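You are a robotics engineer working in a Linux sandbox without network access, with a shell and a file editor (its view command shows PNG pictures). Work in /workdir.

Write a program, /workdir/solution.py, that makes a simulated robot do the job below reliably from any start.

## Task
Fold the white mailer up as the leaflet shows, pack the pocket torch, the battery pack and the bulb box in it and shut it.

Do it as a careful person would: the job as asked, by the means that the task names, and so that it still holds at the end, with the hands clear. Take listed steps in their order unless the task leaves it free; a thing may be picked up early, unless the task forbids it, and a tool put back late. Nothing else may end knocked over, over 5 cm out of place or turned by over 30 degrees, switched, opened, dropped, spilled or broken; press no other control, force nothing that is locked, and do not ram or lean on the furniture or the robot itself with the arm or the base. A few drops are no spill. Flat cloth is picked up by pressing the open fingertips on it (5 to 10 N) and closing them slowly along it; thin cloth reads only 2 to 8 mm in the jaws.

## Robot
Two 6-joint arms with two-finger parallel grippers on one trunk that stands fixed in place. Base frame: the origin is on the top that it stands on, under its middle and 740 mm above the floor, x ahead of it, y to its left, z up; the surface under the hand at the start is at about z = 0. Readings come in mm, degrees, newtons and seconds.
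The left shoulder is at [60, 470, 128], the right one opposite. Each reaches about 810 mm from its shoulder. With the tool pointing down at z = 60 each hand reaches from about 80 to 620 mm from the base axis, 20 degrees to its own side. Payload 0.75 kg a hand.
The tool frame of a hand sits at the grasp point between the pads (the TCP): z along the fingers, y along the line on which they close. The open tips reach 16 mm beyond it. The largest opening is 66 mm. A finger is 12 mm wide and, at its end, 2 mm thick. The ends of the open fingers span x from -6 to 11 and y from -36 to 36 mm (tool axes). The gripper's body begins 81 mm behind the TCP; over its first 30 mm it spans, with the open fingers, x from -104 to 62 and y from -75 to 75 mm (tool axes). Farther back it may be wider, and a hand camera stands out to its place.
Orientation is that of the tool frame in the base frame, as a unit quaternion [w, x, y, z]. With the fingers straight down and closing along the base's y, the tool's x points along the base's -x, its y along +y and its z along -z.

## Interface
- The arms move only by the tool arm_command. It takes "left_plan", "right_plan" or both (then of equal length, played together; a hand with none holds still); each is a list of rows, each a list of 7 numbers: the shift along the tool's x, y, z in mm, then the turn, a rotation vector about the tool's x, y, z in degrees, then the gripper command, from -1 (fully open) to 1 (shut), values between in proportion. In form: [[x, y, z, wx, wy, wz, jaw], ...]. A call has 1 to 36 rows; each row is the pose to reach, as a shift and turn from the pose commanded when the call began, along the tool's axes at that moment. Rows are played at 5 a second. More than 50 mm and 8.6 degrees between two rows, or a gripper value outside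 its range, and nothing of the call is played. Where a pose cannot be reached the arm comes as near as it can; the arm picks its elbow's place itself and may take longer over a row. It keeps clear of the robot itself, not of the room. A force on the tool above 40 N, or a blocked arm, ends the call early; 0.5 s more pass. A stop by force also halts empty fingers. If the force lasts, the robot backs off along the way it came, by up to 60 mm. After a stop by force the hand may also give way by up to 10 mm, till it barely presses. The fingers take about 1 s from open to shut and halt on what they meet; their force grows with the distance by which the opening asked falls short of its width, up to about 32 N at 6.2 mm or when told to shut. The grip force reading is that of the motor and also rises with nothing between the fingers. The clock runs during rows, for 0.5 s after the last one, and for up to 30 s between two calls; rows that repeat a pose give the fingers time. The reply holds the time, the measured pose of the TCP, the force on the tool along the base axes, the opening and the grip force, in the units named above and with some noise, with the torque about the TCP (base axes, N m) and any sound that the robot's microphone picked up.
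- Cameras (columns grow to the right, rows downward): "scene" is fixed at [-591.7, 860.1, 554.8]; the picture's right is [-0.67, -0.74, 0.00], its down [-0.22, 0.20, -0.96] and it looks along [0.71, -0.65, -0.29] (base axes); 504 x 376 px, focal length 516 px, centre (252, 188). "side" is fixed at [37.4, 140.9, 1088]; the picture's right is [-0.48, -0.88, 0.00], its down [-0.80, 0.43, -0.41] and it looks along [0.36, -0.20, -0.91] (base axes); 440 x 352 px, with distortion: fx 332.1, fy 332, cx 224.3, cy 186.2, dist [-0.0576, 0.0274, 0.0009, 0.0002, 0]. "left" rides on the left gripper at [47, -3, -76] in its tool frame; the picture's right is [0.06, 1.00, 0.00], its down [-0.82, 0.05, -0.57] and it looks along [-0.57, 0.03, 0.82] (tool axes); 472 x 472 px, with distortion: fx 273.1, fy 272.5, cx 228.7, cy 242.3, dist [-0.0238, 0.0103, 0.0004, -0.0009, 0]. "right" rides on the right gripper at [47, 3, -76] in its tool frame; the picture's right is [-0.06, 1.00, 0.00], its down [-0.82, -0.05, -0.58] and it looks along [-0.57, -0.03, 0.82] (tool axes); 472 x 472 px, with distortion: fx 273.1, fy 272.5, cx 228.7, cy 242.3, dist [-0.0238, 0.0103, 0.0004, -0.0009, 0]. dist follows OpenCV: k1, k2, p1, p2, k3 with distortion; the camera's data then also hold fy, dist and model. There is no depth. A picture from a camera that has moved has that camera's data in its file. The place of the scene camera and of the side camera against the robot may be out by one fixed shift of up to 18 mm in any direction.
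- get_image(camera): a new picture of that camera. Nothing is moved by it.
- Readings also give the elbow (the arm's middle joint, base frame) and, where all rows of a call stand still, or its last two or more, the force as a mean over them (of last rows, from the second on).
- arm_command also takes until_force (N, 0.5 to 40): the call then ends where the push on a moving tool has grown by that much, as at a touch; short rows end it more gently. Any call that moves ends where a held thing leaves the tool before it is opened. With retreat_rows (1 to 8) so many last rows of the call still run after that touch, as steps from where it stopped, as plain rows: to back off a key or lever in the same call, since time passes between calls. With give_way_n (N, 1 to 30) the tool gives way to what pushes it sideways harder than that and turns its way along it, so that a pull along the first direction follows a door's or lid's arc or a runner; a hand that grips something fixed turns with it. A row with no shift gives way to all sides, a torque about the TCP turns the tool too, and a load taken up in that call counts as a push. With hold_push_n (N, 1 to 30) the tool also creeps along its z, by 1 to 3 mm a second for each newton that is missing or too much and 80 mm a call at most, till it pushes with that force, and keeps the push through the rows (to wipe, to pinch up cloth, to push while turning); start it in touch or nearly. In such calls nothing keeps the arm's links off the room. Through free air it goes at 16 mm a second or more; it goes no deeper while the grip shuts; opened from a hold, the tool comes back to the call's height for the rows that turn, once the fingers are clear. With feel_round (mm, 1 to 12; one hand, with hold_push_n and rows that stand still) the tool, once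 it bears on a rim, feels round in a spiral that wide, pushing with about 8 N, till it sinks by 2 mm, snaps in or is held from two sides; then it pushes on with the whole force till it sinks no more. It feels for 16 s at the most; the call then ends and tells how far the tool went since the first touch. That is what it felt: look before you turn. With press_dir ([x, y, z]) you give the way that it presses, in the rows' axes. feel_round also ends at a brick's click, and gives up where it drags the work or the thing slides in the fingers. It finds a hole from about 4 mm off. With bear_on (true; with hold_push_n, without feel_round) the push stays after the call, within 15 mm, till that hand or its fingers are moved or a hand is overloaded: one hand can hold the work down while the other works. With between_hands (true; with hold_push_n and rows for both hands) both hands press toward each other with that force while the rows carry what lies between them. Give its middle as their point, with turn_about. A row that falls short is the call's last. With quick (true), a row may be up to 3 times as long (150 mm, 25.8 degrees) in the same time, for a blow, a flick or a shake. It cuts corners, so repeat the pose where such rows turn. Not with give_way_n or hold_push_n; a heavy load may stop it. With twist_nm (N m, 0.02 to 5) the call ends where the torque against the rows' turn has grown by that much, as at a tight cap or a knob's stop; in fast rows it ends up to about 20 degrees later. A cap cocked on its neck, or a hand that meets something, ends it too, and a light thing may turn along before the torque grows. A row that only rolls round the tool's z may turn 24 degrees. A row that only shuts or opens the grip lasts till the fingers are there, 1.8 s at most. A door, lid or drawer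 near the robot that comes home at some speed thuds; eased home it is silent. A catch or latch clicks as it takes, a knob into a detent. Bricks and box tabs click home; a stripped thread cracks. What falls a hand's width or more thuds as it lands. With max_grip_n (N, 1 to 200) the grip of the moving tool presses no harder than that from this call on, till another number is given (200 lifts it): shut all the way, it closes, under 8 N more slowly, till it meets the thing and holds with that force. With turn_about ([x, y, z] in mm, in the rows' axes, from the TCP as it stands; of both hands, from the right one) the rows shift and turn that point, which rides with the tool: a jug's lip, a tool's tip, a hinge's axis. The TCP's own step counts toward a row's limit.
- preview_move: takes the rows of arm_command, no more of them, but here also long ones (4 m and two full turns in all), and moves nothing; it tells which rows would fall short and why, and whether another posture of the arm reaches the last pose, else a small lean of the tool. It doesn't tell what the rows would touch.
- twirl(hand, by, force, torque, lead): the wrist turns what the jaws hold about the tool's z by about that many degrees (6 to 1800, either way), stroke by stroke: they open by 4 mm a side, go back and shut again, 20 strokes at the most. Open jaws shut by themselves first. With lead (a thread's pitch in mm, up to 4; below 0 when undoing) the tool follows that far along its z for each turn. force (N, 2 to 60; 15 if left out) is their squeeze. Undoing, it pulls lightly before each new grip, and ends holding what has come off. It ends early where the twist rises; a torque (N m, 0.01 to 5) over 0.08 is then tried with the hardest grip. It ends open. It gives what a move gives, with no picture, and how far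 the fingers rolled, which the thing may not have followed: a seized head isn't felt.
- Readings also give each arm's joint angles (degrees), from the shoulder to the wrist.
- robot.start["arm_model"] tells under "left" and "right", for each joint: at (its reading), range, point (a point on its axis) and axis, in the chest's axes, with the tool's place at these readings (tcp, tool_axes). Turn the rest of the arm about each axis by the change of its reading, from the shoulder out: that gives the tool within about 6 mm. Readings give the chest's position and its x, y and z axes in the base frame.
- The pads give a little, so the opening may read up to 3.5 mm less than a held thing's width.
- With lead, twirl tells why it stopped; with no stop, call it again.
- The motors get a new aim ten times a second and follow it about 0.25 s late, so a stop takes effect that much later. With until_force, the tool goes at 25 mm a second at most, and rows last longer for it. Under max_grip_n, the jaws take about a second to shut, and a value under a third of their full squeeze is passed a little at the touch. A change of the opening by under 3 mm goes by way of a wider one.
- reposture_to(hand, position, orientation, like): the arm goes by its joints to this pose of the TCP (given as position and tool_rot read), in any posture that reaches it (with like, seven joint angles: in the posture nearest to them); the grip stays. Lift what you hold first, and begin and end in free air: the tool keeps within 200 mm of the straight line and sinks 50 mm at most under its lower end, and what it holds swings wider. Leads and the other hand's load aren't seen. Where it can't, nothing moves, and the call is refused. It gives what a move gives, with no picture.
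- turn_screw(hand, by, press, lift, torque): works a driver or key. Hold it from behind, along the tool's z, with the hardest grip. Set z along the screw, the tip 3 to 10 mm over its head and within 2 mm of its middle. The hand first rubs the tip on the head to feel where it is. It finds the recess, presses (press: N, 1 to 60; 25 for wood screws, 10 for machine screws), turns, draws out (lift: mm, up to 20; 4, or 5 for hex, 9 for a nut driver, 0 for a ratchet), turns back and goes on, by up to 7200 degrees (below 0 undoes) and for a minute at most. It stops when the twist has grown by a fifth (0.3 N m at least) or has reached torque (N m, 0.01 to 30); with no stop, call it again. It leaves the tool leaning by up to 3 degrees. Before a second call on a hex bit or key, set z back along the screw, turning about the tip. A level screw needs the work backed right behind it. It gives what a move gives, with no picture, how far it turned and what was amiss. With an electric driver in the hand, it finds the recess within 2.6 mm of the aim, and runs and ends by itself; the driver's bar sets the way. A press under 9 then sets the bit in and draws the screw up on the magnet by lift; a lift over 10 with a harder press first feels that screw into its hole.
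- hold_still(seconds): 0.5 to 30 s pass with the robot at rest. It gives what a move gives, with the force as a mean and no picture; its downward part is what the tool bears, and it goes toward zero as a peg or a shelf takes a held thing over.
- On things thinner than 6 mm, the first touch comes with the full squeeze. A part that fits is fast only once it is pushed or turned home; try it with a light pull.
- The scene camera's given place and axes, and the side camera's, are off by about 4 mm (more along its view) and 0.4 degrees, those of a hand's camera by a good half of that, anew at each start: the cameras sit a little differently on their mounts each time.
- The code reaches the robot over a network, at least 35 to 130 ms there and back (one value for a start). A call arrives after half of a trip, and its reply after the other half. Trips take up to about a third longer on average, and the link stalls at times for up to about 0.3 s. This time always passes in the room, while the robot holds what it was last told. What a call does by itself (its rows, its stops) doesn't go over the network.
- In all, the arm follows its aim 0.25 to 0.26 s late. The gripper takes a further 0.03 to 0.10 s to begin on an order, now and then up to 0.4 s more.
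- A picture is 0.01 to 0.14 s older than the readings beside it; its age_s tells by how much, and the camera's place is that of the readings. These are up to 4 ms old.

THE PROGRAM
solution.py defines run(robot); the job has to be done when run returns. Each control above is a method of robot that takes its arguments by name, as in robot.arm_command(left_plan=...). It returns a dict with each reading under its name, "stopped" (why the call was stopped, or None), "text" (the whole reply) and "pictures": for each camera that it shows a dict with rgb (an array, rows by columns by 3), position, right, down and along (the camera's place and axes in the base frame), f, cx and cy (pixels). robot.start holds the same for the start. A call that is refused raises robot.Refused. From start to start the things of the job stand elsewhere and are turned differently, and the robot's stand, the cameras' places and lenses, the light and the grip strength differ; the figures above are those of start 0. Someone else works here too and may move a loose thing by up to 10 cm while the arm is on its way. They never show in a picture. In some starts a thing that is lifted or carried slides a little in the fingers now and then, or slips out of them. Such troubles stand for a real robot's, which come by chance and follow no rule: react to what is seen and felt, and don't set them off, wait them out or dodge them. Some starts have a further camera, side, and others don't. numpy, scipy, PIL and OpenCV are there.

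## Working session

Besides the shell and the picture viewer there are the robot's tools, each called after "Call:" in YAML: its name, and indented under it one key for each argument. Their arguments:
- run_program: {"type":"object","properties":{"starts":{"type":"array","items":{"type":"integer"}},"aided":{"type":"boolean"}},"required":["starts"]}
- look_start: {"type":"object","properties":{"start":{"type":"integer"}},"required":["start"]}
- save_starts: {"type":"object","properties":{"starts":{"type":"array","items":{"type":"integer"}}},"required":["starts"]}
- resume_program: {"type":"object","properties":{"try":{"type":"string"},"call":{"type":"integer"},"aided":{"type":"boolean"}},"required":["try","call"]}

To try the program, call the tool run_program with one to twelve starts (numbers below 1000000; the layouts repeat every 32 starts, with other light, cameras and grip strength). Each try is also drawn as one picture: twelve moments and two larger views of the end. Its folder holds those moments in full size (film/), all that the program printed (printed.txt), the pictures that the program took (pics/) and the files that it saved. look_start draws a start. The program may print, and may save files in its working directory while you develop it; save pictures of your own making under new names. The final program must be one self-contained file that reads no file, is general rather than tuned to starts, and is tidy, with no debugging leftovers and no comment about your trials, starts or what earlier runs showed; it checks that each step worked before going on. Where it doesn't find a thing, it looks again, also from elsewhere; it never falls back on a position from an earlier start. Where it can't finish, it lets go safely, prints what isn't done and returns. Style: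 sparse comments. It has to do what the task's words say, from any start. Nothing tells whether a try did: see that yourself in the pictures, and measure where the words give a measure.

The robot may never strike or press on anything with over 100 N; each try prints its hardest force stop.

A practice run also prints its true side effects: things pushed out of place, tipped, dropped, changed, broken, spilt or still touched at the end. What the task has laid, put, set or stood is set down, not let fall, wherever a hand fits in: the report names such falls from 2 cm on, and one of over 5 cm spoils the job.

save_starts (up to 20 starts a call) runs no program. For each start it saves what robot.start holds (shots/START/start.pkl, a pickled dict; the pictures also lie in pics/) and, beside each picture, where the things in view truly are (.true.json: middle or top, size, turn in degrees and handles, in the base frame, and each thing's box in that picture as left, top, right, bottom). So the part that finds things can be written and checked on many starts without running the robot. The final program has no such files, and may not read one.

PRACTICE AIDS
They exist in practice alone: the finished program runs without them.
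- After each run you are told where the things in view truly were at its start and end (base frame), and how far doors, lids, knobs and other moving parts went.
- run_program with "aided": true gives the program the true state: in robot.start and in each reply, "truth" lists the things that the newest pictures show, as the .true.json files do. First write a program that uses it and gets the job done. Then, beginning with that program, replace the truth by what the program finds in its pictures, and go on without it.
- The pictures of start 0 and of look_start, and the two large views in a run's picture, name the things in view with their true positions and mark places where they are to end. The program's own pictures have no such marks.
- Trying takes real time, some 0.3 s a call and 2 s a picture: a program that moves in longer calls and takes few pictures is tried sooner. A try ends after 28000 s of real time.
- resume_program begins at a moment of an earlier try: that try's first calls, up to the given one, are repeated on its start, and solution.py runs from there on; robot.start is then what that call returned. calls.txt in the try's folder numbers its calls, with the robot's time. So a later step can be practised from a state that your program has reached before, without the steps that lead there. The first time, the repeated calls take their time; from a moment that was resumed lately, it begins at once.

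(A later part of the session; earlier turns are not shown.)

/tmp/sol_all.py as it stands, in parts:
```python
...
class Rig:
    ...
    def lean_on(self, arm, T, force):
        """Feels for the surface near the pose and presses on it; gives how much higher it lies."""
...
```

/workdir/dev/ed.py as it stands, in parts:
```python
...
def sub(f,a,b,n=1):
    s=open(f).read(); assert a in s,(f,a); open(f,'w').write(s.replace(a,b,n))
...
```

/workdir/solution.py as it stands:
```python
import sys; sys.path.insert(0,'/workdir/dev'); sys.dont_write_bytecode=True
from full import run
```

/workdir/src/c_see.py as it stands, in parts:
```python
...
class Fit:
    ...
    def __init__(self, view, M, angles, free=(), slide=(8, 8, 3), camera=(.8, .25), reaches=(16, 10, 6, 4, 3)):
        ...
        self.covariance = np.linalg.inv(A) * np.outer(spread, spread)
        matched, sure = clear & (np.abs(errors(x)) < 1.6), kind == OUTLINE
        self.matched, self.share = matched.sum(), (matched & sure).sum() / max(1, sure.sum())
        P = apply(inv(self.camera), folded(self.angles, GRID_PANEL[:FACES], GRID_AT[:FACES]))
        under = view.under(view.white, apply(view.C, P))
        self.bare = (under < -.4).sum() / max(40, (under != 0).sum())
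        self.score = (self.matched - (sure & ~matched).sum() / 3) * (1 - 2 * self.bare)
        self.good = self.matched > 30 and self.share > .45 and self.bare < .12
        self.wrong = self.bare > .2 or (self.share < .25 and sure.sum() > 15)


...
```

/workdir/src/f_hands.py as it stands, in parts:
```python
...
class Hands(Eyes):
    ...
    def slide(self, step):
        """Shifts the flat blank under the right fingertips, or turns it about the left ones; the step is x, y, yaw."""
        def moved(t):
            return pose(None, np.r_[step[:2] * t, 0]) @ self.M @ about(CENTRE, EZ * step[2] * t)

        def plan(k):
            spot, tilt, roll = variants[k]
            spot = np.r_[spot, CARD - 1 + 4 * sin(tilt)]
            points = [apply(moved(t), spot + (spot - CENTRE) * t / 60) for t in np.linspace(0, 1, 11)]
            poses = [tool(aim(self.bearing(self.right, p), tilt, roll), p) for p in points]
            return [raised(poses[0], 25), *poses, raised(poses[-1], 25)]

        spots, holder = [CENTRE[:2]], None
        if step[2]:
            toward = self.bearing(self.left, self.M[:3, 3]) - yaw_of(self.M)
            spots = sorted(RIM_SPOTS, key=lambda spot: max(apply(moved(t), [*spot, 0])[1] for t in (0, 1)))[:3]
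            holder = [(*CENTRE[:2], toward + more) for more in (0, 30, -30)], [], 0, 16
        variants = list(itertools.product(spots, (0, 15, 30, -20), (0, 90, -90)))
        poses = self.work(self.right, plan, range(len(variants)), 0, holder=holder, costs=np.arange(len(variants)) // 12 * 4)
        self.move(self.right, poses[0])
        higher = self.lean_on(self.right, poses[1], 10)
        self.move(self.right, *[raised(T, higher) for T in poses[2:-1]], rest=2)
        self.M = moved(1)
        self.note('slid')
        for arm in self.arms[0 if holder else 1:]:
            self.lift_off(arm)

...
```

```bash
cd /workdir; cat src/g_job.py
```

```text
# ---------------------------------------------------------------- the job

FRONT = ['front', 'front ear+', 'front ear-']
BACK = ['back', 'back ear+', 'back ear-', 'lid', 'tuck', 'wing+', 'wing-']
# where the hands reach best for the long walls, the side walls, the packing, the left wing and the lid
FOR_WALLS, FOR_SIDES = planar(218, -118, 0), planar(290, -90, 90)
FOR_PACKING = {'left': planar(290, 20, 90), 'right': planar(290, -50, 90)}
FOR_WING, FOR_LID = planar(310, -20, 90), planar(310, 45, 90)
# place in the mailer, the hand's tilt away from the lid, its rolls, and whether it grips the item lengthwise
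PACKING = {TORCH: ((12, 22), 26, (90, -90), False), BATTERY: ((22, -20), 3, (180,), True),
           BULB: ((-38, -16), 3, (180,), False)}


class Job(Hands):
    def bent(self, name):
        return self.angles.get(name, 0)

    def prise(self, arm, name, length, along, peak=40):
        """Raises a flat flap: one fingertip stands by its crease, the other pinches its cut edge and lifts it."""
        def plan(finger):
            H = self.M @ crease(name, self.angles)
            return [H @ tool(aim(180, tilt - a, 90 * finger), [length - 61, along, z], w, finger) for a, z, w in track]

        lifting = (0, 0, 0, 0, 0, 2, 5, 8, *np.linspace(12, peak, 7), *[peak] * 12)
        track = [(0, 25, 66), (0, .5, 66), (0, .5, 63), *[(a, .5, 60) for a in lifting]]
        for tilt in (2.4, 2.9, 2, 2.6, 3.2):
            if self.bent(name) > 9.5:
                return
            poses = self.work(arm, plan, (1, -1), 66, [name])
            self.move(arm, *poses[:2], mm=6)
            self.bear(arm, 8)
            self.follow(arm, poses[2:10], openings=[45] * 8, max_grip_n=6)
            arm.press = 13
            self.follow(arm, poses[10:])
            self.note(f'prised {arm.width}')
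            self.grip(arm, 66, max_grip_n=200)
            arm.press = 0
            self.move(arm, raised(poses[-1], 20), raised(poses[0], 45), degrees=8)
            self.settle(arm, 3)
            self.adopt(self.weigh(self.picture(arm), [self.M], {name: (12, 24)}, (12, 12, 4), WIDE[1:]), [name])
        need(self.bent(name) > 9.5, f'the {name} flap does not come up')

    def sweep(self, arm, track, moving, turns=(0,), rolls=(90, -90), leans=(0,), holder=None):
        """Poses that take a fingertip along a track of (point, crease frame, tilt, opening).

        The hand points against the frame's z, tilted toward its crease; a negative opening names the leading finger."""
        def plan(variant):
            turn, roll, lean = variant
            return [self.M @ tool(H[:3, :3] @ aim(180 + turn, tilt, roll) @ rot(EY * lean * sin(roll)), point, w, -sin(roll))
                    for point, H, tilt, w in track]

        return self.work(arm, plan, list(itertools.product(turns, rolls, leans)), abs(track[0][3]), moving, holder)

    def wedge(self, name, bent, radius, along, tilt):
        """A row of a track that squeezes a flap toward its parent, with a fingertip behind each."""
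        angles = {**self.angles, **bent}
        H, point = crease(name, angles), on_flap(name, angles, radius, along)
        return point, H, tilt, -max(0, (apply(inv(H), point)[2] + 2.5) / sin(tilt))

    def arc(self, name, along, rows, opening=0):
        H = crease(name, self.angles)
        return [(on_flap(name, {**self.angles, name: a}, r, along), H, tilt, opening) for a, r, tilt in rows]

    def lay_out(self):
        """Sets aside the items that are in the way and slides the blank to where both hands reach it."""
        walls_up = folded({'front': 90, 'back': 90}, GRID_PANEL, GRID_AT)[::2]
        later = [(blend(FOR_WALLS, FOR_SIDES, t), walls_up, 22 + 8 * t) for t in np.linspace(0, 1, 9)]
        later.append((FOR_WALLS, GRID_AT[::2], 30))
        for _ in range(11):
            self.park(self.left)
            self.survey(self.right)
            steps, places = self.way_to(FOR_WALLS)
            swept = later + [(M, GRID_AT[::2], 18) for M in places]
            keep_off = np.concatenate([np.c_[apply(M, P), np.full(len(P), margin)] for M, P, margin in swept])
            for name in ITEMS:
                if self.holder(name) or distance(item_spheres(name, self.seek(name)), keep_off) < 0:
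                    self.put_aside(self.pick(name), keep_off)
            self.note(f'view steps {steps.ravel()}')
            if alike(self.M, FOR_WALLS, 14, 5):
                return
            step = steps.sum(0) * [1, 1, 0] if abs(steps[1, 2]) < 4 else steps[0] if norm(steps[0]) > 15 else steps[1]
            self.park(self.left)
            self.slide(step / np.ceil(max(1, abs(step[2]) / 85)) + unit(step) * (7, 7, 2))
        need(alike(self.M, FOR_WALLS, 35, 10), 'the blank does not get to its place')

    def fold_front(self):
        arm, holder = self.right, self.left
        self.park(holder)
        self.survey(arm, {'front': (20, 55, 88)})
        if self.bent('front') < 80:
            self.prise(arm, 'front', 62.5, 40)
            rows = [(25, 85, 45), (0, 75, 45), (3, 53, 45)] + [(a, 53 - a / 25, 45) for a in (*range(15, 151, 15), 154)]
            holding = [(15, 38, -90)], [{'front': a} for a in (60, 120, 150)]
            poses = self.sweep(arm, self.arc('front', 30, rows), FRONT, (0, 20, -20), holder=holding)
            self.move(arm, *poses[:3], mm=6)
            self.move(arm, *poses[3:], mm=10)
            self.call('hold_still', seconds=10)
            self.note('over')
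            self.move(arm, *poses[:5:-1], raised(poses[0], 50), mm=15)
            self.angles.update({'front': 88, 'front ear+': -12, 'front ear-': -12})
            self.note('front done#')
            self.lift_off(holder)
            self.park(holder)
            self.survey(arm, {'front': (20, 55), 'front ear+': (), 'front ear-': ()})
        need(self.bent('front') > 78, 'the front wall does not stay up')

    def fold_back(self):
        arm, holder = self.left, self.right
        holding = [(143, -10, 180), (170, 0, 180), (143, -20, 130)], [{'back': a} for a in range(30, 151, 20)]
        self.park(holder)
        self.survey(arm, {'back': (35, 70, 88), 'tuck': (20,)})
        if self.bent('back') < 45:
            self.prise(arm, 'tuck', 56.8, 0)
            rows = [(10, 240, 40), (0, 230, 40), (2, 205, 40)] + [(a, 204, max(40, 10 + a / 3)) for a in range(10, 141, 10)]
            poses = self.sweep(arm, self.arc('back', -20, rows, 66), BACK, (0, 20, -20), holder=holding)
            self.move(arm, *poses[:3], mm=6)
            self.move(arm, *poses[3:], mm=15, rest=12)
            self.note('over')
            self.move(arm, *poses[:10:-1], pose(None, self.M[:3, :3] @ [0, 170, 5]) @ poses[11], mm=15)
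            self.angles['back'], holding = 70, None
            self.note('raised#')
        if self.bent('back') < 80:
            rows = [(35, 110, 55), (50, 50, 55)] + [(a, 50 - a / 40, 55) for a in (*range(60, 151, 15), 154)]
            poses = self.sweep(arm, self.arc('back', -45, rows), BACK, (0, 15, -15), holder=holding)
            self.move(arm, *poses, mm=8)
            self.insist(arm, poses[-1])
            self.call('hold_still', seconds=10)
            self.note('dwelt')
            self.move(arm, *poses[:2:-1], poses[0], mm=12)
            self.angles['back'] = 88
            self.note('back done#')
            self.lift_off(holder)
            self.park(arm)
            self.survey(holder, {'back': (35, 65), 'lid': (), 'tuck': ()})
        need(self.bent('back') > 78, 'the back wall does not stay up')

    def bring(self, side, wall, goal):
        self.seize(side, wall, None if alike(self.M, goal) else goal)

    def fold_ears(self, side):
        arm, H = self.hands[side], crease('outer' + MARK[side], {})
        names = [f'{wall} ear{MARK[side]}' for wall in ('back', 'front')]
        self.bring(-side, 'front', FOR_SIDES)
        self.survey(arm, {'back': (), **dict.fromkeys(names, (0, 45, 85))})
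        for name, way, twist in zip(names, (side, -side), (22, 10)):
            if self.bent(name) > 65:
                continue
            track = [(on_flap(name, {**self.angles, name: a}, 38, 17 * way, 5),
                      H @ planar(0, 0, -way * np.interp(a, (0, 150), (-5, twist))), 52, 0)
                     for a in (-50, *range(-30, 136, 15), 145)]
            track.insert(0, (track[0][0] + [55 * side, 0, 40], *track[0][1:]))
            poses = self.sweep(arm, track, [name], (0, 10, -10), (90, -90, 180))
            self.move(arm, *poses, mm=8, rest=18)
            self.note('ear over')
            self.move(arm, *poses[:8:-1], back(poses[9], 50), mm=15)
            self.angles[name] = 86
            self.note('ear done#')
        self.survey(arm, {'back': (), **dict.fromkeys(names, (0, 45))})
        need(min(map(self.bent, names)) > 60, 'an ear does not stay in')

    def upright(self, arm, side):
        """Takes the lid by a wing and brings the back wall upright."""
        def plan(variant):
            A, B = (self.across('lid', {'back': a}, 55, -100 * side, *variant) for a in ((self.bent('back') + 90) / 2, 94))
            return [back(A, 65), A, B, back(B, 70)]

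        poses = self.work(arm, plan, list(itertools.product(-side * np.array([45, 60, 75]), (1, -1))), 66)
        self.move(arm, *poses[:3], openings=[66, 66, 6], mm=8, rest=6)
        self.grip(arm, 50)
        self.move(arm, poses[3], mm=20)
        self.angles['back'] = 88
        self.note('upright')
        self.survey(arm, {'back': ()})

    def fold_side(self, side):
        """Raises a side wall and rolls its inner half over, between the fingers, till the tabs are in their slots."""
        arm = self.hands[side]
        names = outer, rim, inner = [part + MARK[side] for part in ('outer', 'rim', 'inner')]
        self.seize(-side, 'front' if side < 0 else 'outer')
        self.survey(arm, {'back': (), inner: (14,)})
        if side < 0 and self.bent('back') < 87:
            self.upright(arm, side)
        self.prise(arm, inner, 60.7, -15 * side, 36)
        H = crease(outer, self.angles)

        def row(wall, top, flap, radius, tilt, opening):
            point = on_flap(inner, {outer: wall, rim: top, inner: flap}, radius, -20 * side)
            return point, H, tilt, -(min(66, (90.5 - side * point[0]) / cos(tilt)) if opening is None else opening)

        rise = [(0, 0, 25, 85, 40, 0), (0, 0, 0, 75, 40, 0), (0, 0, 3, 51, 40, 0), (0, 0, 20, 50, 40, 0),
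                (12, 8, 24, 49, 40, 0), *[(wall, 8, 26, 49, 42, 0) for wall in (25, 40, 55, 70, 82, 93)]]
        leave = [(wall, 0, 10, 49, 48, 0) for wall in (70, 45, 20)]
        roll = [(20, 3, 15, 8, 52, 0), (40, 3, 15, 8, 52, 0), (55, 3, 15, 8, 48, 20), (70, 3, 15, 8, 44, 50),
                (88, 3, 15, 8, 40, 66), (90, 25, 18, 9, 40, 66), (90, 50, 20, 11, 40, 66), (90, 75, 22, 14, 40, 66),
                (90, 100, 25, 19, 40, 66)]
        lower = [(90, 95, 40, 31, 32, None), (90, 90, 55, 42, 24, None), (90, 85, 72, 47, 17, None)]
        track = [row(*r) for r in rise + leave + roll + lower]
        track += [(np.array([side * (90.3 - w * cos(tilt) / 2), -20, 15 + w * sin(tilt) / 2]), H, tilt, 0)
                  for tilt, w in ((15, 20), (7, 14), (0, 10), (-6, 10))]
        poses, openings = self.sweep(arm, track, names), [abs(r[3]) for r in track]
        self.move(arm, *poses[:11], mm=8, rest=12)
        self.move(arm, *poses[11:15], mm=12)
        self.move(arm, *poses[15:19], openings=openings[15:19], mm=7)
        self.move(arm, *poses[19:23], openings=openings[19:23], mm=4, rest=15)
        self.note('rim')
        self.move(arm, *poses[23:26], openings=openings[23:26], mm=5)
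        self.note('rolled')
        self.clicks = 0
        for _ in range(5):
            self.move(arm, poses[-4], openings=[26], mm=5)
            self.grip(arm, 0, max_grip_n=200)
            self.move(arm, *poses[-3:], mm=3, degrees=2.5)
            self.note(f'turn {arm.width}')
            self.grip(arm, 26)
            if self.clicks >= 2:
                break
        self.move(arm, poses[-2], raised(poses[-2], 90), mm=15)
        self.note('side done#')
        need(self.clicks >= 2, 'the tabs of a side wall do not click home')
        self.angles.update(dict.fromkeys([*names, 'back ear' + MARK[side], 'front ear' + MARK[side], 'back', 'front'], 90))

    def packed(self, view, name):
        """Whether the view shows the item on the mailer's floor, clear of where the flaps go."""
        for _, P in view.find(name, CARD):
            S = item_spheres(name, inv(self.M) @ P)
            self.note(f'view packed {name} {S[:, :2].mean(0)}')
            if np.all(np.abs(S[:, :2] - (0, 4)) + .7 * S[:, 3:] < (70, 51)):
                return True
        return False

    def pack(self):
        for name, ((x, y), tilt, rolls, lengthwise) in PACKING.items():
            def plan(roll):
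                T = self.M @ tool(aim(90, tilt, roll) @ rot(EY * arm.lean), [x, y + tilt / 10, CARD + 4.5 + tilt / 12])
                return [back(T, 90), T]

            if name in self.inside:
                continue
            if not any(arm.holds in ITEMS for arm in self.arms):
                arm = self.nearer(self.seek(name)[:3, 3])
                if not alike(self.M, FOR_PACKING[arm.name]):
                    self.seize(-1, 'outer', FOR_PACKING[arm.name])
                self.release(self.right)
                self.park(self.other(arm))
                self.survey(arm, {'lid': ()})
            arm = self.pick(name, lengthwise)
            self.set_down(arm, self.work(arm, plan, rolls, None)[1], 90)
            self.inside.add(name)
            self.note('put#')
        self.park(self.left)
        view = self.survey(self.right, tilts=(4, 9))
        self.inside = {name for name in PACKING if self.packed(view, name)}
        need(len(self.inside) == len(PACKING), 'not all of the items are seen in the mailer')

    def bend_tuck(self):
        """Takes the tuck flap between the fingers and turns it over, with the lid leaning back."""
        def plan(variant):
            way = [self.across('tuck', {'lid': lid, 'tuck': tuck}, 11, 0, *variant) for lid, tuck in steps]
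            return [back(way[0], 85), *way, back(way[-1], 85)]

        arm = self.right
        self.bring(1, 'outer', FOR_LID)
        self.survey(arm, {'lid': (), 'tuck': (20, 56)})
        if self.bent('tuck') < 48:
            steps = [(self.bent('lid'), self.bent('tuck')), (-4, 40), (-8, 52), (-11, 65), (-13, 80), (-15, 95), (-16, 106),
                     (-6, 80), (3, 58)]
            poses = self.work(arm, plan, list(itertools.product((40, 50), (1, -1))), 40, ['lid', 'tuck'])
            self.move(arm, *poses[:2], mm=10)
            self.grip(arm, 0, max_grip_n=200)
            self.move(arm, *poses[2:8], mm=7, rest=20)
            self.note(f'tuck over {arm.width}#')
            self.move(arm, *poses[8:10], mm=10, degrees=6)
            self.grip(arm, 36)
            self.move(arm, poses[10], mm=15)
            self.angles['tuck'] = 57
            self.note('tuck done')
            self.survey(arm, {'lid': (), 'tuck': (20,)})
        need(self.bent('tuck') > 45, 'the tuck flap does not stay bent')

    def fold_wing(self, side):
        """Folds a wing onto the lid between the fingers; the lid gives way forward as it is pushed."""
        arm, name = self.hands[side], 'wing' + MARK[side]
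        self.bring(-side, 'outer', FOR_WING if side > 0 else FOR_LID)
        self.survey(arm, {'lid': (), name: (0, 50, 95)})
        if self.bent(name) < 88:
            self.bear(self.other(arm), 8)
            lids = np.interp(range(12), (1, 4), (self.bent('lid'), max(self.bent('lid'), 3)))
            track = [self.wedge(name, {name: a, 'lid': lid}, 44, 53 * side, min(120, 180 - a / 2))
                     for a, lid in zip((-15, -15, *range(0, 161, 20), 168), lids)]
            track[0] = (track[0][0] + track[0][1][:3, :3] @ [45, 0, -25], *track[0][1:])
            poses, openings = self.sweep(arm, track, [name], leans=side * np.array([15, 30, 42])), [abs(r[3]) for r in track]
            self.move(arm, *poses[1:], openings=openings[1:], mm=7)
            self.note('wing over')
            self.call('hold_still', seconds=5)
            self.move(arm, *poses[-2:5:-1], openings=openings[-2:5:-1], mm=15)
            self.move(arm, back(poses[6], 60), mm=15)
            self.angles[name] = 95
            self.note('wing done#')
            self.survey(arm, {'lid': (), name: (0, 50)})
        need(self.bent(name) > 84, 'a wing does not stay folded')

    def shut(self):
        """Squeezes the tuck flap toward the lid, steers it in behind the front wall and presses the lid down."""
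        arm = self.right
        self.release(self.left)
        self.park(self.left)
        self.survey(arm, {'lid': (0, 50), 'tuck': ()})
        start, tuck = self.bent('lid'), self.bent('tuck')
        steps = [(start, tuck, 116), (start, tuck, 116), (3, 80, 120), (8, 100, 124), (20, 112, 124),
                 *[(lid, 118, 124) for lid in (30, 40, 50, 58, 64, 69)]]
        track = [self.wedge('tuck', {'lid': max(lid, start), 'tuck': tuck}, 33, 0, tilt) for lid, tuck, tilt in steps]
        track[0] = (track[0][0] + track[0][1][:3, :3] @ [28, 0, -35], *track[0][1:])
        for lid, tilt in ((72, 126), (77, 138), (83, 150), (90, 165), (93, 168)):
            angles = {**self.angles, 'lid': lid}
            track.append((on_flap('lid', angles, 67, 0, 2.5), crease('tuck', angles), tilt, 62))
        poses, lag = self.sweep(arm, track, ['lid', 'tuck', 'wing+', 'wing-'], leans=(0, 15, 30, 45)), np.zeros(3)
        for i in range(1, len(poses)):
            self.move(arm, pose(None, lag) @ poses[i], openings=[abs(track[i][3])], mm=7, degrees=3)
            if 2 < i < 14:
                lag += .7 * (poses[i] - arm.at)[:3, 3]
                lag *= min(1, 14 / (norm(lag) + .01))
            self.note(f'shut {i} w{arm.width}' + '#' * (i in (7, 10)))
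        self.bear(arm, 8)
        self.call('hold_still', seconds=10)
        self.lift_off(arm)
        self.angles.update(lid=90, tuck=90)
        self.note('shut done#')
        self.survey(arm, {'lid': (50, 70)})
        need(self.bent('lid') > 84, 'the lid does not stay shut')

    def finish(self):
        self.recover()
        for arm in self.arms:
            if arm.holds:
                self.put_aside(arm, np.c_[apply(self.M, folded(self.angles, GRID_PANEL, GRID_AT)), np.full(len(GRID_AT), 20)])
            self.park(arm)

    def steps(self):
        return [('finding the things', self.take_stock), ('laying the blank ready', self.lay_out),
                ('the front wall', self.fold_front), ('the back wall', self.fold_back),
                ('the left ears', lambda: self.fold_ears(1)), ('the right ears', lambda: self.fold_ears(-1)),
                ('the right wall', lambda: self.fold_side(-1)), ('the left wall', lambda: self.fold_side(1)),
                ('packing', self.pack), ('the left wing', lambda: self.fold_wing(1)), ('the tuck flap', self.bend_tuck),
                ('the right wing', lambda: self.fold_wing(-1)), ('shutting', self.shut)]

    def do(self):
        steps, failures = self.steps(), 0
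        while steps and failures < 4:
            try:
                self.note(f'STEP {steps[0][0]}')
                steps[0][1]()
                steps, failures = steps[1:], 0
            except (Trouble, self.robot.Refused) as trouble:
                print(f'At {steps[0][0]}: {trouble}')
                self.note(f'TROUBLE {trouble}#')
                failures += 1
                self.recover()
        print('Not done: ' + ', '.join(what for what, _ in steps) if steps else 'The mailer is folded, packed and shut.')
        try:
            self.finish()
        except (Trouble, self.robot.Refused) as trouble:
            print(f'At taking the hands away: {trouble}')


def run(robot):
    Job(robot).do()
```

```bash
cd /workdir; cat dev/hx.py dev/full.py mk.sh rs.sh dev/build.py dev/ed.py dev/sh.sh dev/lg.py dev/sheet.py dev/vw.py; ls runs | tail -5; ls dev; nproc
```

```text
from sol import *
import pickle,glob,time,os
np.set_printoptions(suppress=True,precision=1,linewidth=250)
NM={'front wall':'front','back wall':'back','lid':'lid','tuck flap':'tuck'}
for a,t in (('left','-'),('right','+')):
    NM.update({f'{a} back ear':'back ear'+t,f'{a} front ear':'front ear'+t,f'{a} lid wing':'wing'+t,f'{a} outer wall':'outer'+t,f'{a} wall top':'rim'+t,f'{a} inner wall':'inner'+t})
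def SH(n): return n.replace('back ear','be').replace('front ear','fe').replace('outer','o').replace('inner','i').replace('rim','r').replace('wing','w')
def S(v): return '('+','.join(str(int(round(x))) for x in v)+')'
def out(*a):
    with open('dbg.txt','a') as f: print(*a,file=f)
def truth(r,name='white mailer'):
    t=[t for t in r.get('truth',[]) if t['name']==name]; return t[0] if t else None
def tangles(r): return {NM[t['name'][13:]]:t['now'] for t in r.get('truth',[]) if t['name'][13:] in NM}
def tpose(r,name='white mailer'):
    m=truth(r,name); return planar(*m['centre'][:2],m['yaw']) if m else None
class Dev(Job):
    def __init__(s,robot):
        s.log=[]; s.n=0; s.ta={}; s.shown={}; s.last=None; s.tag=''; s.ti={}; s.clock=0; s.marks=True; super().__init__(robot)
    def call(s,name,**k):
        r=super().call(name,**k); s.n+=1; s.ta.update(tangles(r)); s.clock=r.get('clock',s.clock)
        s.ti.update({t['name']:t for t in r.get('truth',[]) if t['name'] in ITEMS})
        if 'hand' in k: s.last=k['hand']
        for h in ('left','right'):
            if h+'_plan' in k: s.last=h
        s.log.append(dict(n=s.n,name=name,args=k if name!='arm_command' else None,r=r,M=s.M,ang=dict(s.angles),ta=dict(s.ta),tag=s.tag,arms={a.name:dict(q=a.q,want=a.want,off=a.offset,X=a.mount,X0=a.given_mount,T=a.at,width=a.width) for a in s.arms}))
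        t=r.get('text','')
        snd=[l for l in t.split('\n') if any(w in l for w in ('sound','heard','click','thud','short by','out of reach'))]
        if r.get('stopped') or snd: out(f'  {s.n} !!',r.get('stopped') or '',*[l[:150] for l in snd])
        return r
    def note(s,what):
        s.tag=what.strip('#')
        if what.endswith('#'): s.call('get_image',camera=getattr(s,'cam','scene'))
        r=s.log[-1]['r'] if s.log else {}; o=f'{s.n:3d} {s.tag}:'
        if getattr(s,'quiet',None) and what.startswith(s.quiet): return
        for k,v in sorted(s.ta.items()):
            if abs(v-s.shown.get(k,0))>1.5: o+=f' {SH(k)}={v:.0f}'; s.shown[k]=v
        m=truth(r)
        if m and s.M is not None: o+=f" M{S([*apply(inv(s.M),m['centre'])[:2],wrap(m['yaw']-yaw_of(s.M))])}"+(f" t{m['tilt']}" if m['tilt'] else '')
        if s.last and s.M is not None and not what.startswith(('look','work','view','cal')):
            a=getattr(s,s.last); I=inv(s.M); o+=f' {a.name[0]}{S(apply(I@a.at,[4,0,16]))} e{S(I[:3,:3]@(a.at-a.goal)[:3,3])} F{S(I[:3,:3]@a.force)}'
        if what.startswith('item'):
            nm=what[5:]; P=s.items.get(nm); t=s.ti.get(nm)
            o=f'{s.n:3d} {s.tag}: '+('none' if P is None else f'{S(P[:2,3])}'+(f" err{S([*apply(inv(P),t['centre'])[:2],wrap(t['yaw']-yaw_of(P))])}" if t else ''))
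        if what.startswith(('put','down')):
            o+=' '+' '.join(f"{k[:3]}{S([*apply(inv(s.M),t['centre']),wrap(t['yaw']-yaw_of(s.M)),t['tilt']])}" for k,t in s.ti.items())
        if what.startswith('STEP'):
            s.step=[n for n,_ in Job.steps(s)].index(what[5:])
            o+=f' clock {s.clock:.0f}'
            if s.marks and s.n: s.mark(str(s.n))
        out(o)
    def mark(s,name):
        robot,log=s.robot,s.log; s.robot=None; s.log=[]; pickle.dump(s,open(f'mark_{name}.pkl','wb')); s.robot,s.log=robot,log
    def choose(s,arm,options,around=None,fingers=None,limit=60,costs=None):
        s.cost=99
        try: return super().choose(arm,options,around,fingers,limit,costs)
        finally:
            if s.cost>float(os.environ.get('WHY',999)):
                m=s.other(arm); A=np.r_[s.fixtures,m.spheres(m.q,'all') if around is None else around]; I=inv(s.M); rows=[]
                for k,poses in enumerate(options):
                    for q in arm.postures(poses[0])[0]:
                        try: p=arm.line(poses,q-arm.offset,25,8)
                        except Trouble as e: rows.append((999,f'      {k} {e} q{S(q)}')); continue
                        c=s.clearance(arm,p,A,fingers); i=c.argmin(); P=arm.spheres(p[i],fingers); D=cdist(P[:,:3],A[:,:3])-P[:,3:]-A[:,3]; a,b=np.unravel_index(D.argmin(),D.shape)
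                        f=np.abs(np.diff(p,axis=0)).max(); ro=min(map(arm.room,p)); q5=np.abs(p[:,4]).min()
                        rows.append((max(0,f-14)+max(0,10-ro)+max(0,14-q5)+1.5*max(0,20-c.min()),f'      {k} fast {f:.0f} room {ro:.0f} q5 {q5:.0f} clear {c.min():.0f} at {i}/{len(p)} sph{a} {D.min():.0f} vs {S(apply(I,A[b,:3]))} q{S(p[0])}'))
                for r in sorted(rows)[:int(os.environ.get('TOP',3))]: out(r[1])
    def steps(s): return Job.steps(s)[getattr(s,'first',0):getattr(s,'lastt',99)+1]
    def sync(s): s.angles.update(s.ta)
    def save(s):
        for e in s.log:
            if e['name']!='get_image': e['r']={k:v for k,v in e['r'].items() if k!='pictures'}
        pickle.dump(s.log,open('log.pkl','wb'))
def restore(robot,run,name):
    j=pickle.load(open(glob.glob(f'/workdir/runs/{run}*/mark_{name}.pkl')[0],'rb')); j.robot=robot; j.clicks=0
    j.call('hold_still',seconds=.5)
    for a in j.arms: a.sent=None; a.press=getattr(a,'press',0)
    return j
from hx import *
import traceback
def run(robot):
    j=Dev(robot)
    try: j.do()
    except Exception: out(traceback.format_exc()); raise
    finally: j.save()
#!/bin/bash
cat > /workdir/solution.py <<EOF
import sys; sys.path.insert(0,'/workdir/dev'); sys.dont_write_bytecode=True
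from $1 import run
EOF
#!/bin/bash
# rs.sh run call [last step]
echo "{\"run\":\"$1\",\"call\":$2,\"last\":${3:-99}}" > /workdir/dev/res.json; /workdir/mk.sh res
import glob
def source(): return ''.join(open(f).read() for f in sorted(glob.glob('/workdir/src/?_*.py')))
if __name__=='__main__': open('/workdir/solution.py','w').write(source())
S='/workdir/src/'; A,B,C,D,L,H,J=(S+f for f in ('a_geo.py','b_model.py','c_see.py','d_arm.py','e_look.py','f_hands.py','g_job.py'))
def sub(f,a,b,n=1):
    s=open(f).read(); assert a in s,(f,a); open(f,'w').write(s.replace(a,b,n))
def span(f,a,b,new):
    s=open(f).read(); i=s.index(a); k=s.index(b,i+1) if b else len(s); open(f,'w').write(s[:i]+new+s[k:])
#!/bin/bash
for r in /workdir/runs/$1*; do echo == $r; sed 's/np.[a-z]*64//g' $r/dbg.txt | sed -n "/${2:-.}/,\$p" | grep -v "${3:-zzz}" | cut -c1-${W:-150}; done
import sys
from vw import *
L=load(sys.argv[1])
for e in L:
    if int(sys.argv[2])<=e['n']<=int(sys.argv[3]) and 'left_position' in e['r']:
        I=inv(e['M']); o=f"{e['n']} {e['name'][:5]} {e['tag'][:12]}"
        for h in ('left','right'):
            if len(sys.argv)>4 and sys.argv[4]!=h[0]: continue
            a=e['arms'][h]; o+=f" | {h[0]}{S(apply(I@a['T'],[4,0,16]))} F{S(I[:3,:3]@e['r'][h+'_ft_force'])} w{a['width']:.0f}"
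        P=tpose(e['r']); o+=f" M{S([*(I@P)[:2,3],yaw_of(I@P)])}" if P is not None else ''
        print(o,e['r'].get('clock'))
import sys
from hx import *
cv2.imwrite('/workdir/pics/a.png',np.zeros((8,8,3),np.uint8))
run=sorted(glob.glob('/workdir/runs/'+sys.argv[1]+'*'))[0]; L=pickle.load(open(run+'/log.pkl','rb'))
E=[e for e in L if e['name']=='get_image']
sel=eval('E'+sys.argv[2]) if sys.argv[2][0]=='[' else [e for e in E if str(e['n']) in sys.argv[2].split(',')]
w=int(sys.argv[3]) if len(sys.argv)>3 else 400; nc=int(sys.argv[4]) if len(sys.argv)>4 else 4
ims=[]
for e in sel:
    name=e['args']['camera']; cam=e['r']['pictures'][name]; im=cam['rgb']
    if name in('left','right'): im=im[::-1,::-1]
    elif e['M'] is not None:
        c=apply(inv(camera_pose(cam)),apply(e['M'],[0,20,60])); u=project(cam,c); r=int(cam['f']*float(os.environ.get('R',240))/c[2]); im=cv2.getRectSubPix(np.ascontiguousarray(im),(2*r,2*r),tuple(map(float,u)))
    im=cv2.resize(im,(w,w),interpolation=cv2.INTER_CUBIC); cv2.putText(im,f"{e['n']} {name[:2]} {e['tag']}",(4,16),0,.5,(255,0,0),1); ims.append(im)
while len(ims)%nc: ims.append(ims[0]*0)
cv2.imwrite('/workdir/pics/a.png',np.vstack([np.hstack(ims[i:i+nc]) for i in range(0,len(ims),nc)])[...,::-1])
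from hx import *
def load(run): return pickle.load(open(sorted(glob.glob('/workdir/runs/'+run+'*'))[0]+'/log.pkl','rb'))
def view(e):
    h=e['args']['camera']; cam=e['r']['pictures'][h]; a=e['arms'][h]
    return View(cam,a['T']@a['X'])
def wrist(L): return [e for e in L if e['name']=='get_image' and e['args']['camera'] in('left','right')]
def marks(v,f,z=2):
    i,kind,n,target,clear=v.edges(f.camera,f.angles,3); uv=project(v.cam,apply(inv(f.camera),folded(f.angles,EDGE_PANEL[i],EDGE_AT[i])))
    ok=clear&(np.abs((uv*n).sum(1)-target)<1.6); im=cv2.resize(v.cam['rgb'],None,fx=z,fy=z)
    for p,k,o in zip(uv,kind,ok):
        if o or k: cv2.circle(im,tuple(int(x) for x in (p+.5)*z),1,[(0,0,255),(0,200,0),(0,255,255)][k] if o else [0,(255,0,0),(255,0,255)][k],-1)
    return im[::-1,::-1].copy(),[(int((ok&(kind==k)).sum()),int((kind==k).sum())) for k in range(3)]
def show(ims,nc=2,w=None):
    if w: ims=[cv2.resize(i,(w,w),interpolation=cv2.INTER_AREA) for i in ims]
    while len(ims)%nc: ims.append(ims[0]*0)
    cv2.imwrite('/workdir/pics/a.png',np.vstack([np.hstack(ims[i:i+nc]) for i in range(0,len(ims),nc)])[...,::-1])
043_start12
044_start0
045_start0
046_start0
047_start0
bot0.py
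build.py
core.py
dbg.py
dry.sh
ed.py
exp1.py
exp2.py
exp3.py
exp4.py
exp5.py
exp_cal.py
exp_trk.py
fake.py
fk.py
full.py
geo.py
hx.py
lg.py
model.py
ov.py
res.py
sh.sh
sheet.py
sol.py
sum.sh
t1.py
t2.py
t3.py
t4.py
t5.py
t6.py
t7.py
t8.py
t9.py
ta.py
tmpl.npy
tmpl.py
vw.py
x1.py
x2.py
x3.py
2
```

```bash
cd /workdir; cat dev/res.py; W=170 dev/sh.sh 047 . | head -90
```

```text
from hx import *
import traceback,json
def run(robot):
    c=json.load(open('/workdir/dev/res.json')); j=restore(robot,c['run'],c['call']); j.marks=True
    try:
        if c.get('code'): exec(c['code'])
        else: j.first=j.step; j.lastt=c['last']; j.do()
    except Exception: out(traceback.format_exc()); raise
    finally: j.save()
== /workdir/runs/047_start0
  0 STEP finding the things: clock 0
  3 view found 0.76: M(-10,-21,3)
  5 view 539 0.73: M(-22,1,-2)
  7 view 341 0.82: M(-22,1,-2)
  9 view 566 0.90: M(-22,1,-2)
 11 view 502 0.95: M(-22,1,-2)
 13 view 386 0.92: M(-22,1,-2)
 16 view 647 0.79: M(-22,1,-2)
 18 view 577 0.81: M(-22,1,-2)
 20 view 608 0.76: M(-22,1,-2)
 22 view 496 0.81: M(-22,1,-2)
 24 view 549 0.96: M(-22,1,-2)
 24 cal 20 10 [-2.  -0.7  0.5  6.2 -1.  -1.2] [-1.6 -0.3  0.4  2.7 -0.9 -0.1]: M(-2,-5,1)
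 31 view leaflet [[615, -385], [615, -310], [615, -235], [615, -160], [615, -85], [615, -10]]: M(-2,-5,1)
 31 item pocket torch: (425,27) err(-24,-4,179)
 31 item battery pack: (330,-513) err(-3,3,2)
 31 item bulb box: (360,-434) err(1,-6,178)
 31 STEP laying the blank ready: M(-2,-5,1) r(165,107,299) e(1,1,2) F(-4,2,4) clock 40
 33 look 640 0.80 0.00 : M(-2,-4,1)
 44 item pocket torch: (343,2) err(0,5,0)
 49 gripped 15.8: M(-2,-4,1) l(-244,100,0) e(-2,1,-3) F(0,0,4)
  50 !! stopped in row 4 (left hand): the held thing left the tool; the commanded pose is now the measured one
 51 TROUBLE stopped in row 4 (left hand): the held thing left the tool; the commanded pose is now the measured one: M(-2,-4,1) l(-244,100,42) e(0,0,0) F(-2,-2,0)
 57 STEP laying the blank ready: M(-2,-4,1) r(141,113,227) e(0,-1,-1) F(-1,-1,-4) clock 71
 63 look 606 0.85 0.00 : M(-1,-5,1)
 70 item pocket torch: (355,-4) err(-1,6,0)
 75 gripped 15.7: M(-1,-5,1) l(-236,113,1) e(-1,3,-3) F(2,1,3)
 83 down 16.0: M(-1,-5,1) l(-377,244,4) e(-2,0,0) F(1,2,2) poc(-377,238,11,145,1) bat(270,106,8,67,0) bul(188,132,8,101,0)
 86 item pocket torch: (495,130) err(-2,5,0)
 86 view steps [-13.7  76.4   0.    0.    0.   92.6 -57.   96.    0. ]: M(-1,-5,1)
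 88 work 10 cost 1: M(-1,-5,1)
 92 look 43 0.28 0.00 : M(-1,-5,1)
 99 slid: M(12,0,2) r(5,60,4) e(5,6,1) F(9,-2,8)
104 look 523 0.93 0.00 : M(-3,-4,0)
104 view steps [  0.    0.    0.    0.    0.   91.5 -57.7 102.6   0. ]: M(-3,-4,0)
104 work 10 cost 3: M(-3,-4,0)
107 work hold ((0), (54), (-14.255484218180655)) 30 180 cost 5: M(-3,-4,0)
112 look 25 0.64 0.00 : M(-3,-4,0)
120 look 62 0.78 0.00 : M(-3,-3,1)
126 slid: M(-12,19,-20) r(193,-6,3) e(0,-5,0) F(-4,-12,12)
134 look 567 0.90 0.00 : M(-4,-3,1)
134 view steps [  0.    0.    0.    0.    0.   63.5 -76.5  97.2   0. ]: M(-4,-3,1)
134 work 10 cost 3: M(-4,-3,1)
137 work hold ((0), (54), (-40.63022638281483)) 30 180 cost 5: M(-4,-3,1)
142 look 54 0.74 0.00 : M(-7,-2,0)
150 look 55 0.66 0.00 : M(-4,-1,0)
157 slid: M(-9,11,-25) r(103,-86,3) e(-3,-4,0) F(-11,-7,10)
165 look 613 0.79 0.00 : M(-5,-1,0)
165 view steps [  0.    0.    0.    0.    0.   21.8 -94.2  90.    0. ]: M(-5,-1,0)
165 work 1 cost 2: M(-5,-1,0)
168 work hold ((0), (54), (-79.15213980025342)) 30 180 cost 5: M(-5,-1,0)
173 look 58 0.04 0.00 : M(-5,-1,0)
174 TROUBLE the mailer is not where it was: M(-5,-1,0) l(-1,52,29) e(-1,-2,0) F(10,-9,0)
178 STEP laying the blank ready: M(-5,-1,0) r(107,-82,83) e(1,-1,1) F(-1,0,-4) clock 235
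185 look 832 0.90 0.00 : M(-3,1,0)
185 view steps [  0.    0.    0.    0.    0.   22.  -91.5  91.3   0. ]: M(-3,1,0)
185 work 3 cost 3: M(-3,1,0)
188 work hold ((0), (54), (-79.23721073493964)) 30 180 cost 5: M(-3,1,0)
193 look 63 0.02 0.00 : M(-3,1,0)
194 TROUBLE the mailer is not where it was: M(-3,1,0) l(-1,52,29) e(-1,-2,-1) F(0,1,-2)
198 STEP laying the blank ready: M(-3,1,0) r(95,-90,80) e(0,1,0) F(0,0,-4) clock 263
205 look 841 0.91 0.00 : M(-3,1,0)
205 view steps [  0.    0.    0.    0.    0.   22.  -91.5  91.    0. ]: M(-3,1,0)
205 work 3 cost 3: M(-3,1,0)
208 work hold ((0), (54), (-79.23357365737569)) 30 180 cost 5: M(-3,1,0)
213 look 57 0.07 0.00 : M(-3,1,0)
214 TROUBLE the mailer is not where it was: M(-3,1,0) l(-2,53,26) e(-2,-1,-3) F(-1,2,1)
```

```bash
cd /workdir/dev; python3 - <<'E'
from ed import *
sub(C,"self.wrong = self.bare > .2 or (self.share < .25 and sure.sum() > 15)","self.wrong = self.bare > .2 or (self.share < .25 and self.matched < 30 < sure.sum())")
sub(H,"for more in (0, 30, -30)], [], 0, 16","for more in (0, 30, -30)], [], 0, 8")
sub(H,"higher = self.lean_on(self.right, poses[1], 10)","higher = self.lean_on(self.right, poses[1], 13)")
sub(J,"while steps and failures < 4:","while steps and failures < 5:")
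E
cd ..; ./mk.sh full
```

```text
(no output)
```

Call:
run_program:
  starts: [0]
  aided: true

```text
start 0: the program ran to its end; ended at 275 s after 232 calls; force stops 1, the hardest at 40 N; side effects: none; picture: runs/048_start0/film.png
truly, at the start (base frame, mm): white mailer middle [230.0, -233.0, 2.0], turned -92.0 degrees; pocket torch middle [424.0, 51.0, 9.0], turned 81.0 degrees; white mailer inside top [234.0, -233.0, 3.0], turned -92.0 degrees; battery pack middle [329.0, -509.0, 8.0], turned -26.0 degrees; bulb box middle [358.0, -428.0, 8.0], turned 8.0 degrees; lens disc middle [408.0, 435.0, 9.0], turned -90.0 degrees; reflector cup middle [328.0, 435.0, 12.0], turned -90.0 degrees; driver block middle [503.0, 440.0, 13.0], turned -90.0 degrees; lens disc middle [408.0, 360.0, 9.0], turned -90.0 degrees; alloy thumb nut middle [483.0, 380.0, 9.0], turned 90.0 degrees; reflector cup middle [328.0, 360.0, 12.0], turned -90.0 degrees; lamp module middle [258.0, 435.0, 8.0], turned -90.0 degrees; lamp module middle [258.0, 360.0, 8.0], turned -90.0 degrees; lens disc middle [408.0, 285.0, 9.0], turned -90.0 degrees; alloy thumb nut middle [533.0, 335.0, 9.0], turned 90.0 degrees; reflector cup middle [328.0, 285.0, 12.0], turned -90.0 degrees
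truly, at the end (base frame, mm): white mailer middle [229.0, -209.0, 2.0], turned -84.0 degrees; pocket torch middle [489.0, 131.0, 9.0], turned 52.0 degrees; white mailer inside top [233.0, -209.0, 3.0], turned -84.0 degrees; battery pack middle [329.0, -509.0, 8.0], turned -26.0 degrees; bulb box middle [448.0, -484.0, 8.0], turned -3.0 degrees; reflector cup middle [328.0, 360.0, 12.0], turned -90.0 degrees; reflector cup middle [328.0, 435.0, 12.0], turned -90.0 degrees; lens disc middle [408.0, 360.0, 9.0], turned -90.0 degrees; lens disc middle [408.0, 435.0, 9.0], turned -90.0 degrees; lamp module middle [258.0, 360.0, 8.0], turned -90.0 degrees; white mailer right back ear middle [323.0, -307.0, 2.0], turned to 0.2 degrees (shut 90.0, open 0.0); reflector cup middle [328.0, 285.0, 12.0], turned -90.0 degrees; lamp module middle [258.0, 435.0, 8.0], turned -90.0 degrees; white mailer right inner wall middle [250.0, -397.0, 2.0], turned to 0.0 degrees (shut 90.0, open 0.0); white mailer right wall top middle [246.0, -363.0, 2.0], turned to -0.0 degrees (shut 90.0, open 0.0); lens disc middle [408.0, 285.0, 9.0], turned -90.0 degrees
truly, parts that move: white mailer back wall turns from 90 (shut) to 0 (open) degrees: -0 at the start, -0 to -0 on the way, -0 at the end; white mailer right back ear turns from 90 (shut) to 0 (open) degrees: 0 at the start, 0 to 0.2 on the way, 0.2 at the end; white mailer right outer wall turns from 90 (shut) to 0 (open) degrees: -0 at the start, -0 to -0 on the way, -0 at the end; white mailer front wall turns from 90 (shut) to 0 (open) degrees: 0 at the start, 0 to 0.2 on the way, 0.2 at the end; white mailer lid turns from 90 (shut) to 0 (open) degrees: -0 at the start, -0 to -0 on the way, 0 at the end; white mailer left back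 ear turns from 90 (shut) to 0 (open) degrees: 0 at the start, 0 to 0.3 on the way, 0.3 at the end; white mailer right wall top turns from 90 (shut) to 0 (open) degrees: 0 at the start, -0.1 to 0 on the way, -0 at the end; white mailer left outer wall turns from 90 (shut) to 0 (open) degrees: -0 at the start, -0 to 0.1 on the way, 0 at the end
At laying the blank ready: stopped in row 9 (right hand): the force on the tool passed its limit at 40 N (the readings are from after the stop); the commanded pose is now the measured one
At laying the blank ready: the left hand finds no way
At laying the blank ready: the left hand finds no way
At laying the blank ready: the left hand finds no way
At laying the blank ready: the left hand finds no way
Not done: laying the blank ready, the front wall, the back wall, the left ears, the right ears, the right wall, the left wall, packing, the left wing, the tuck flap, the right wing, shutting
```

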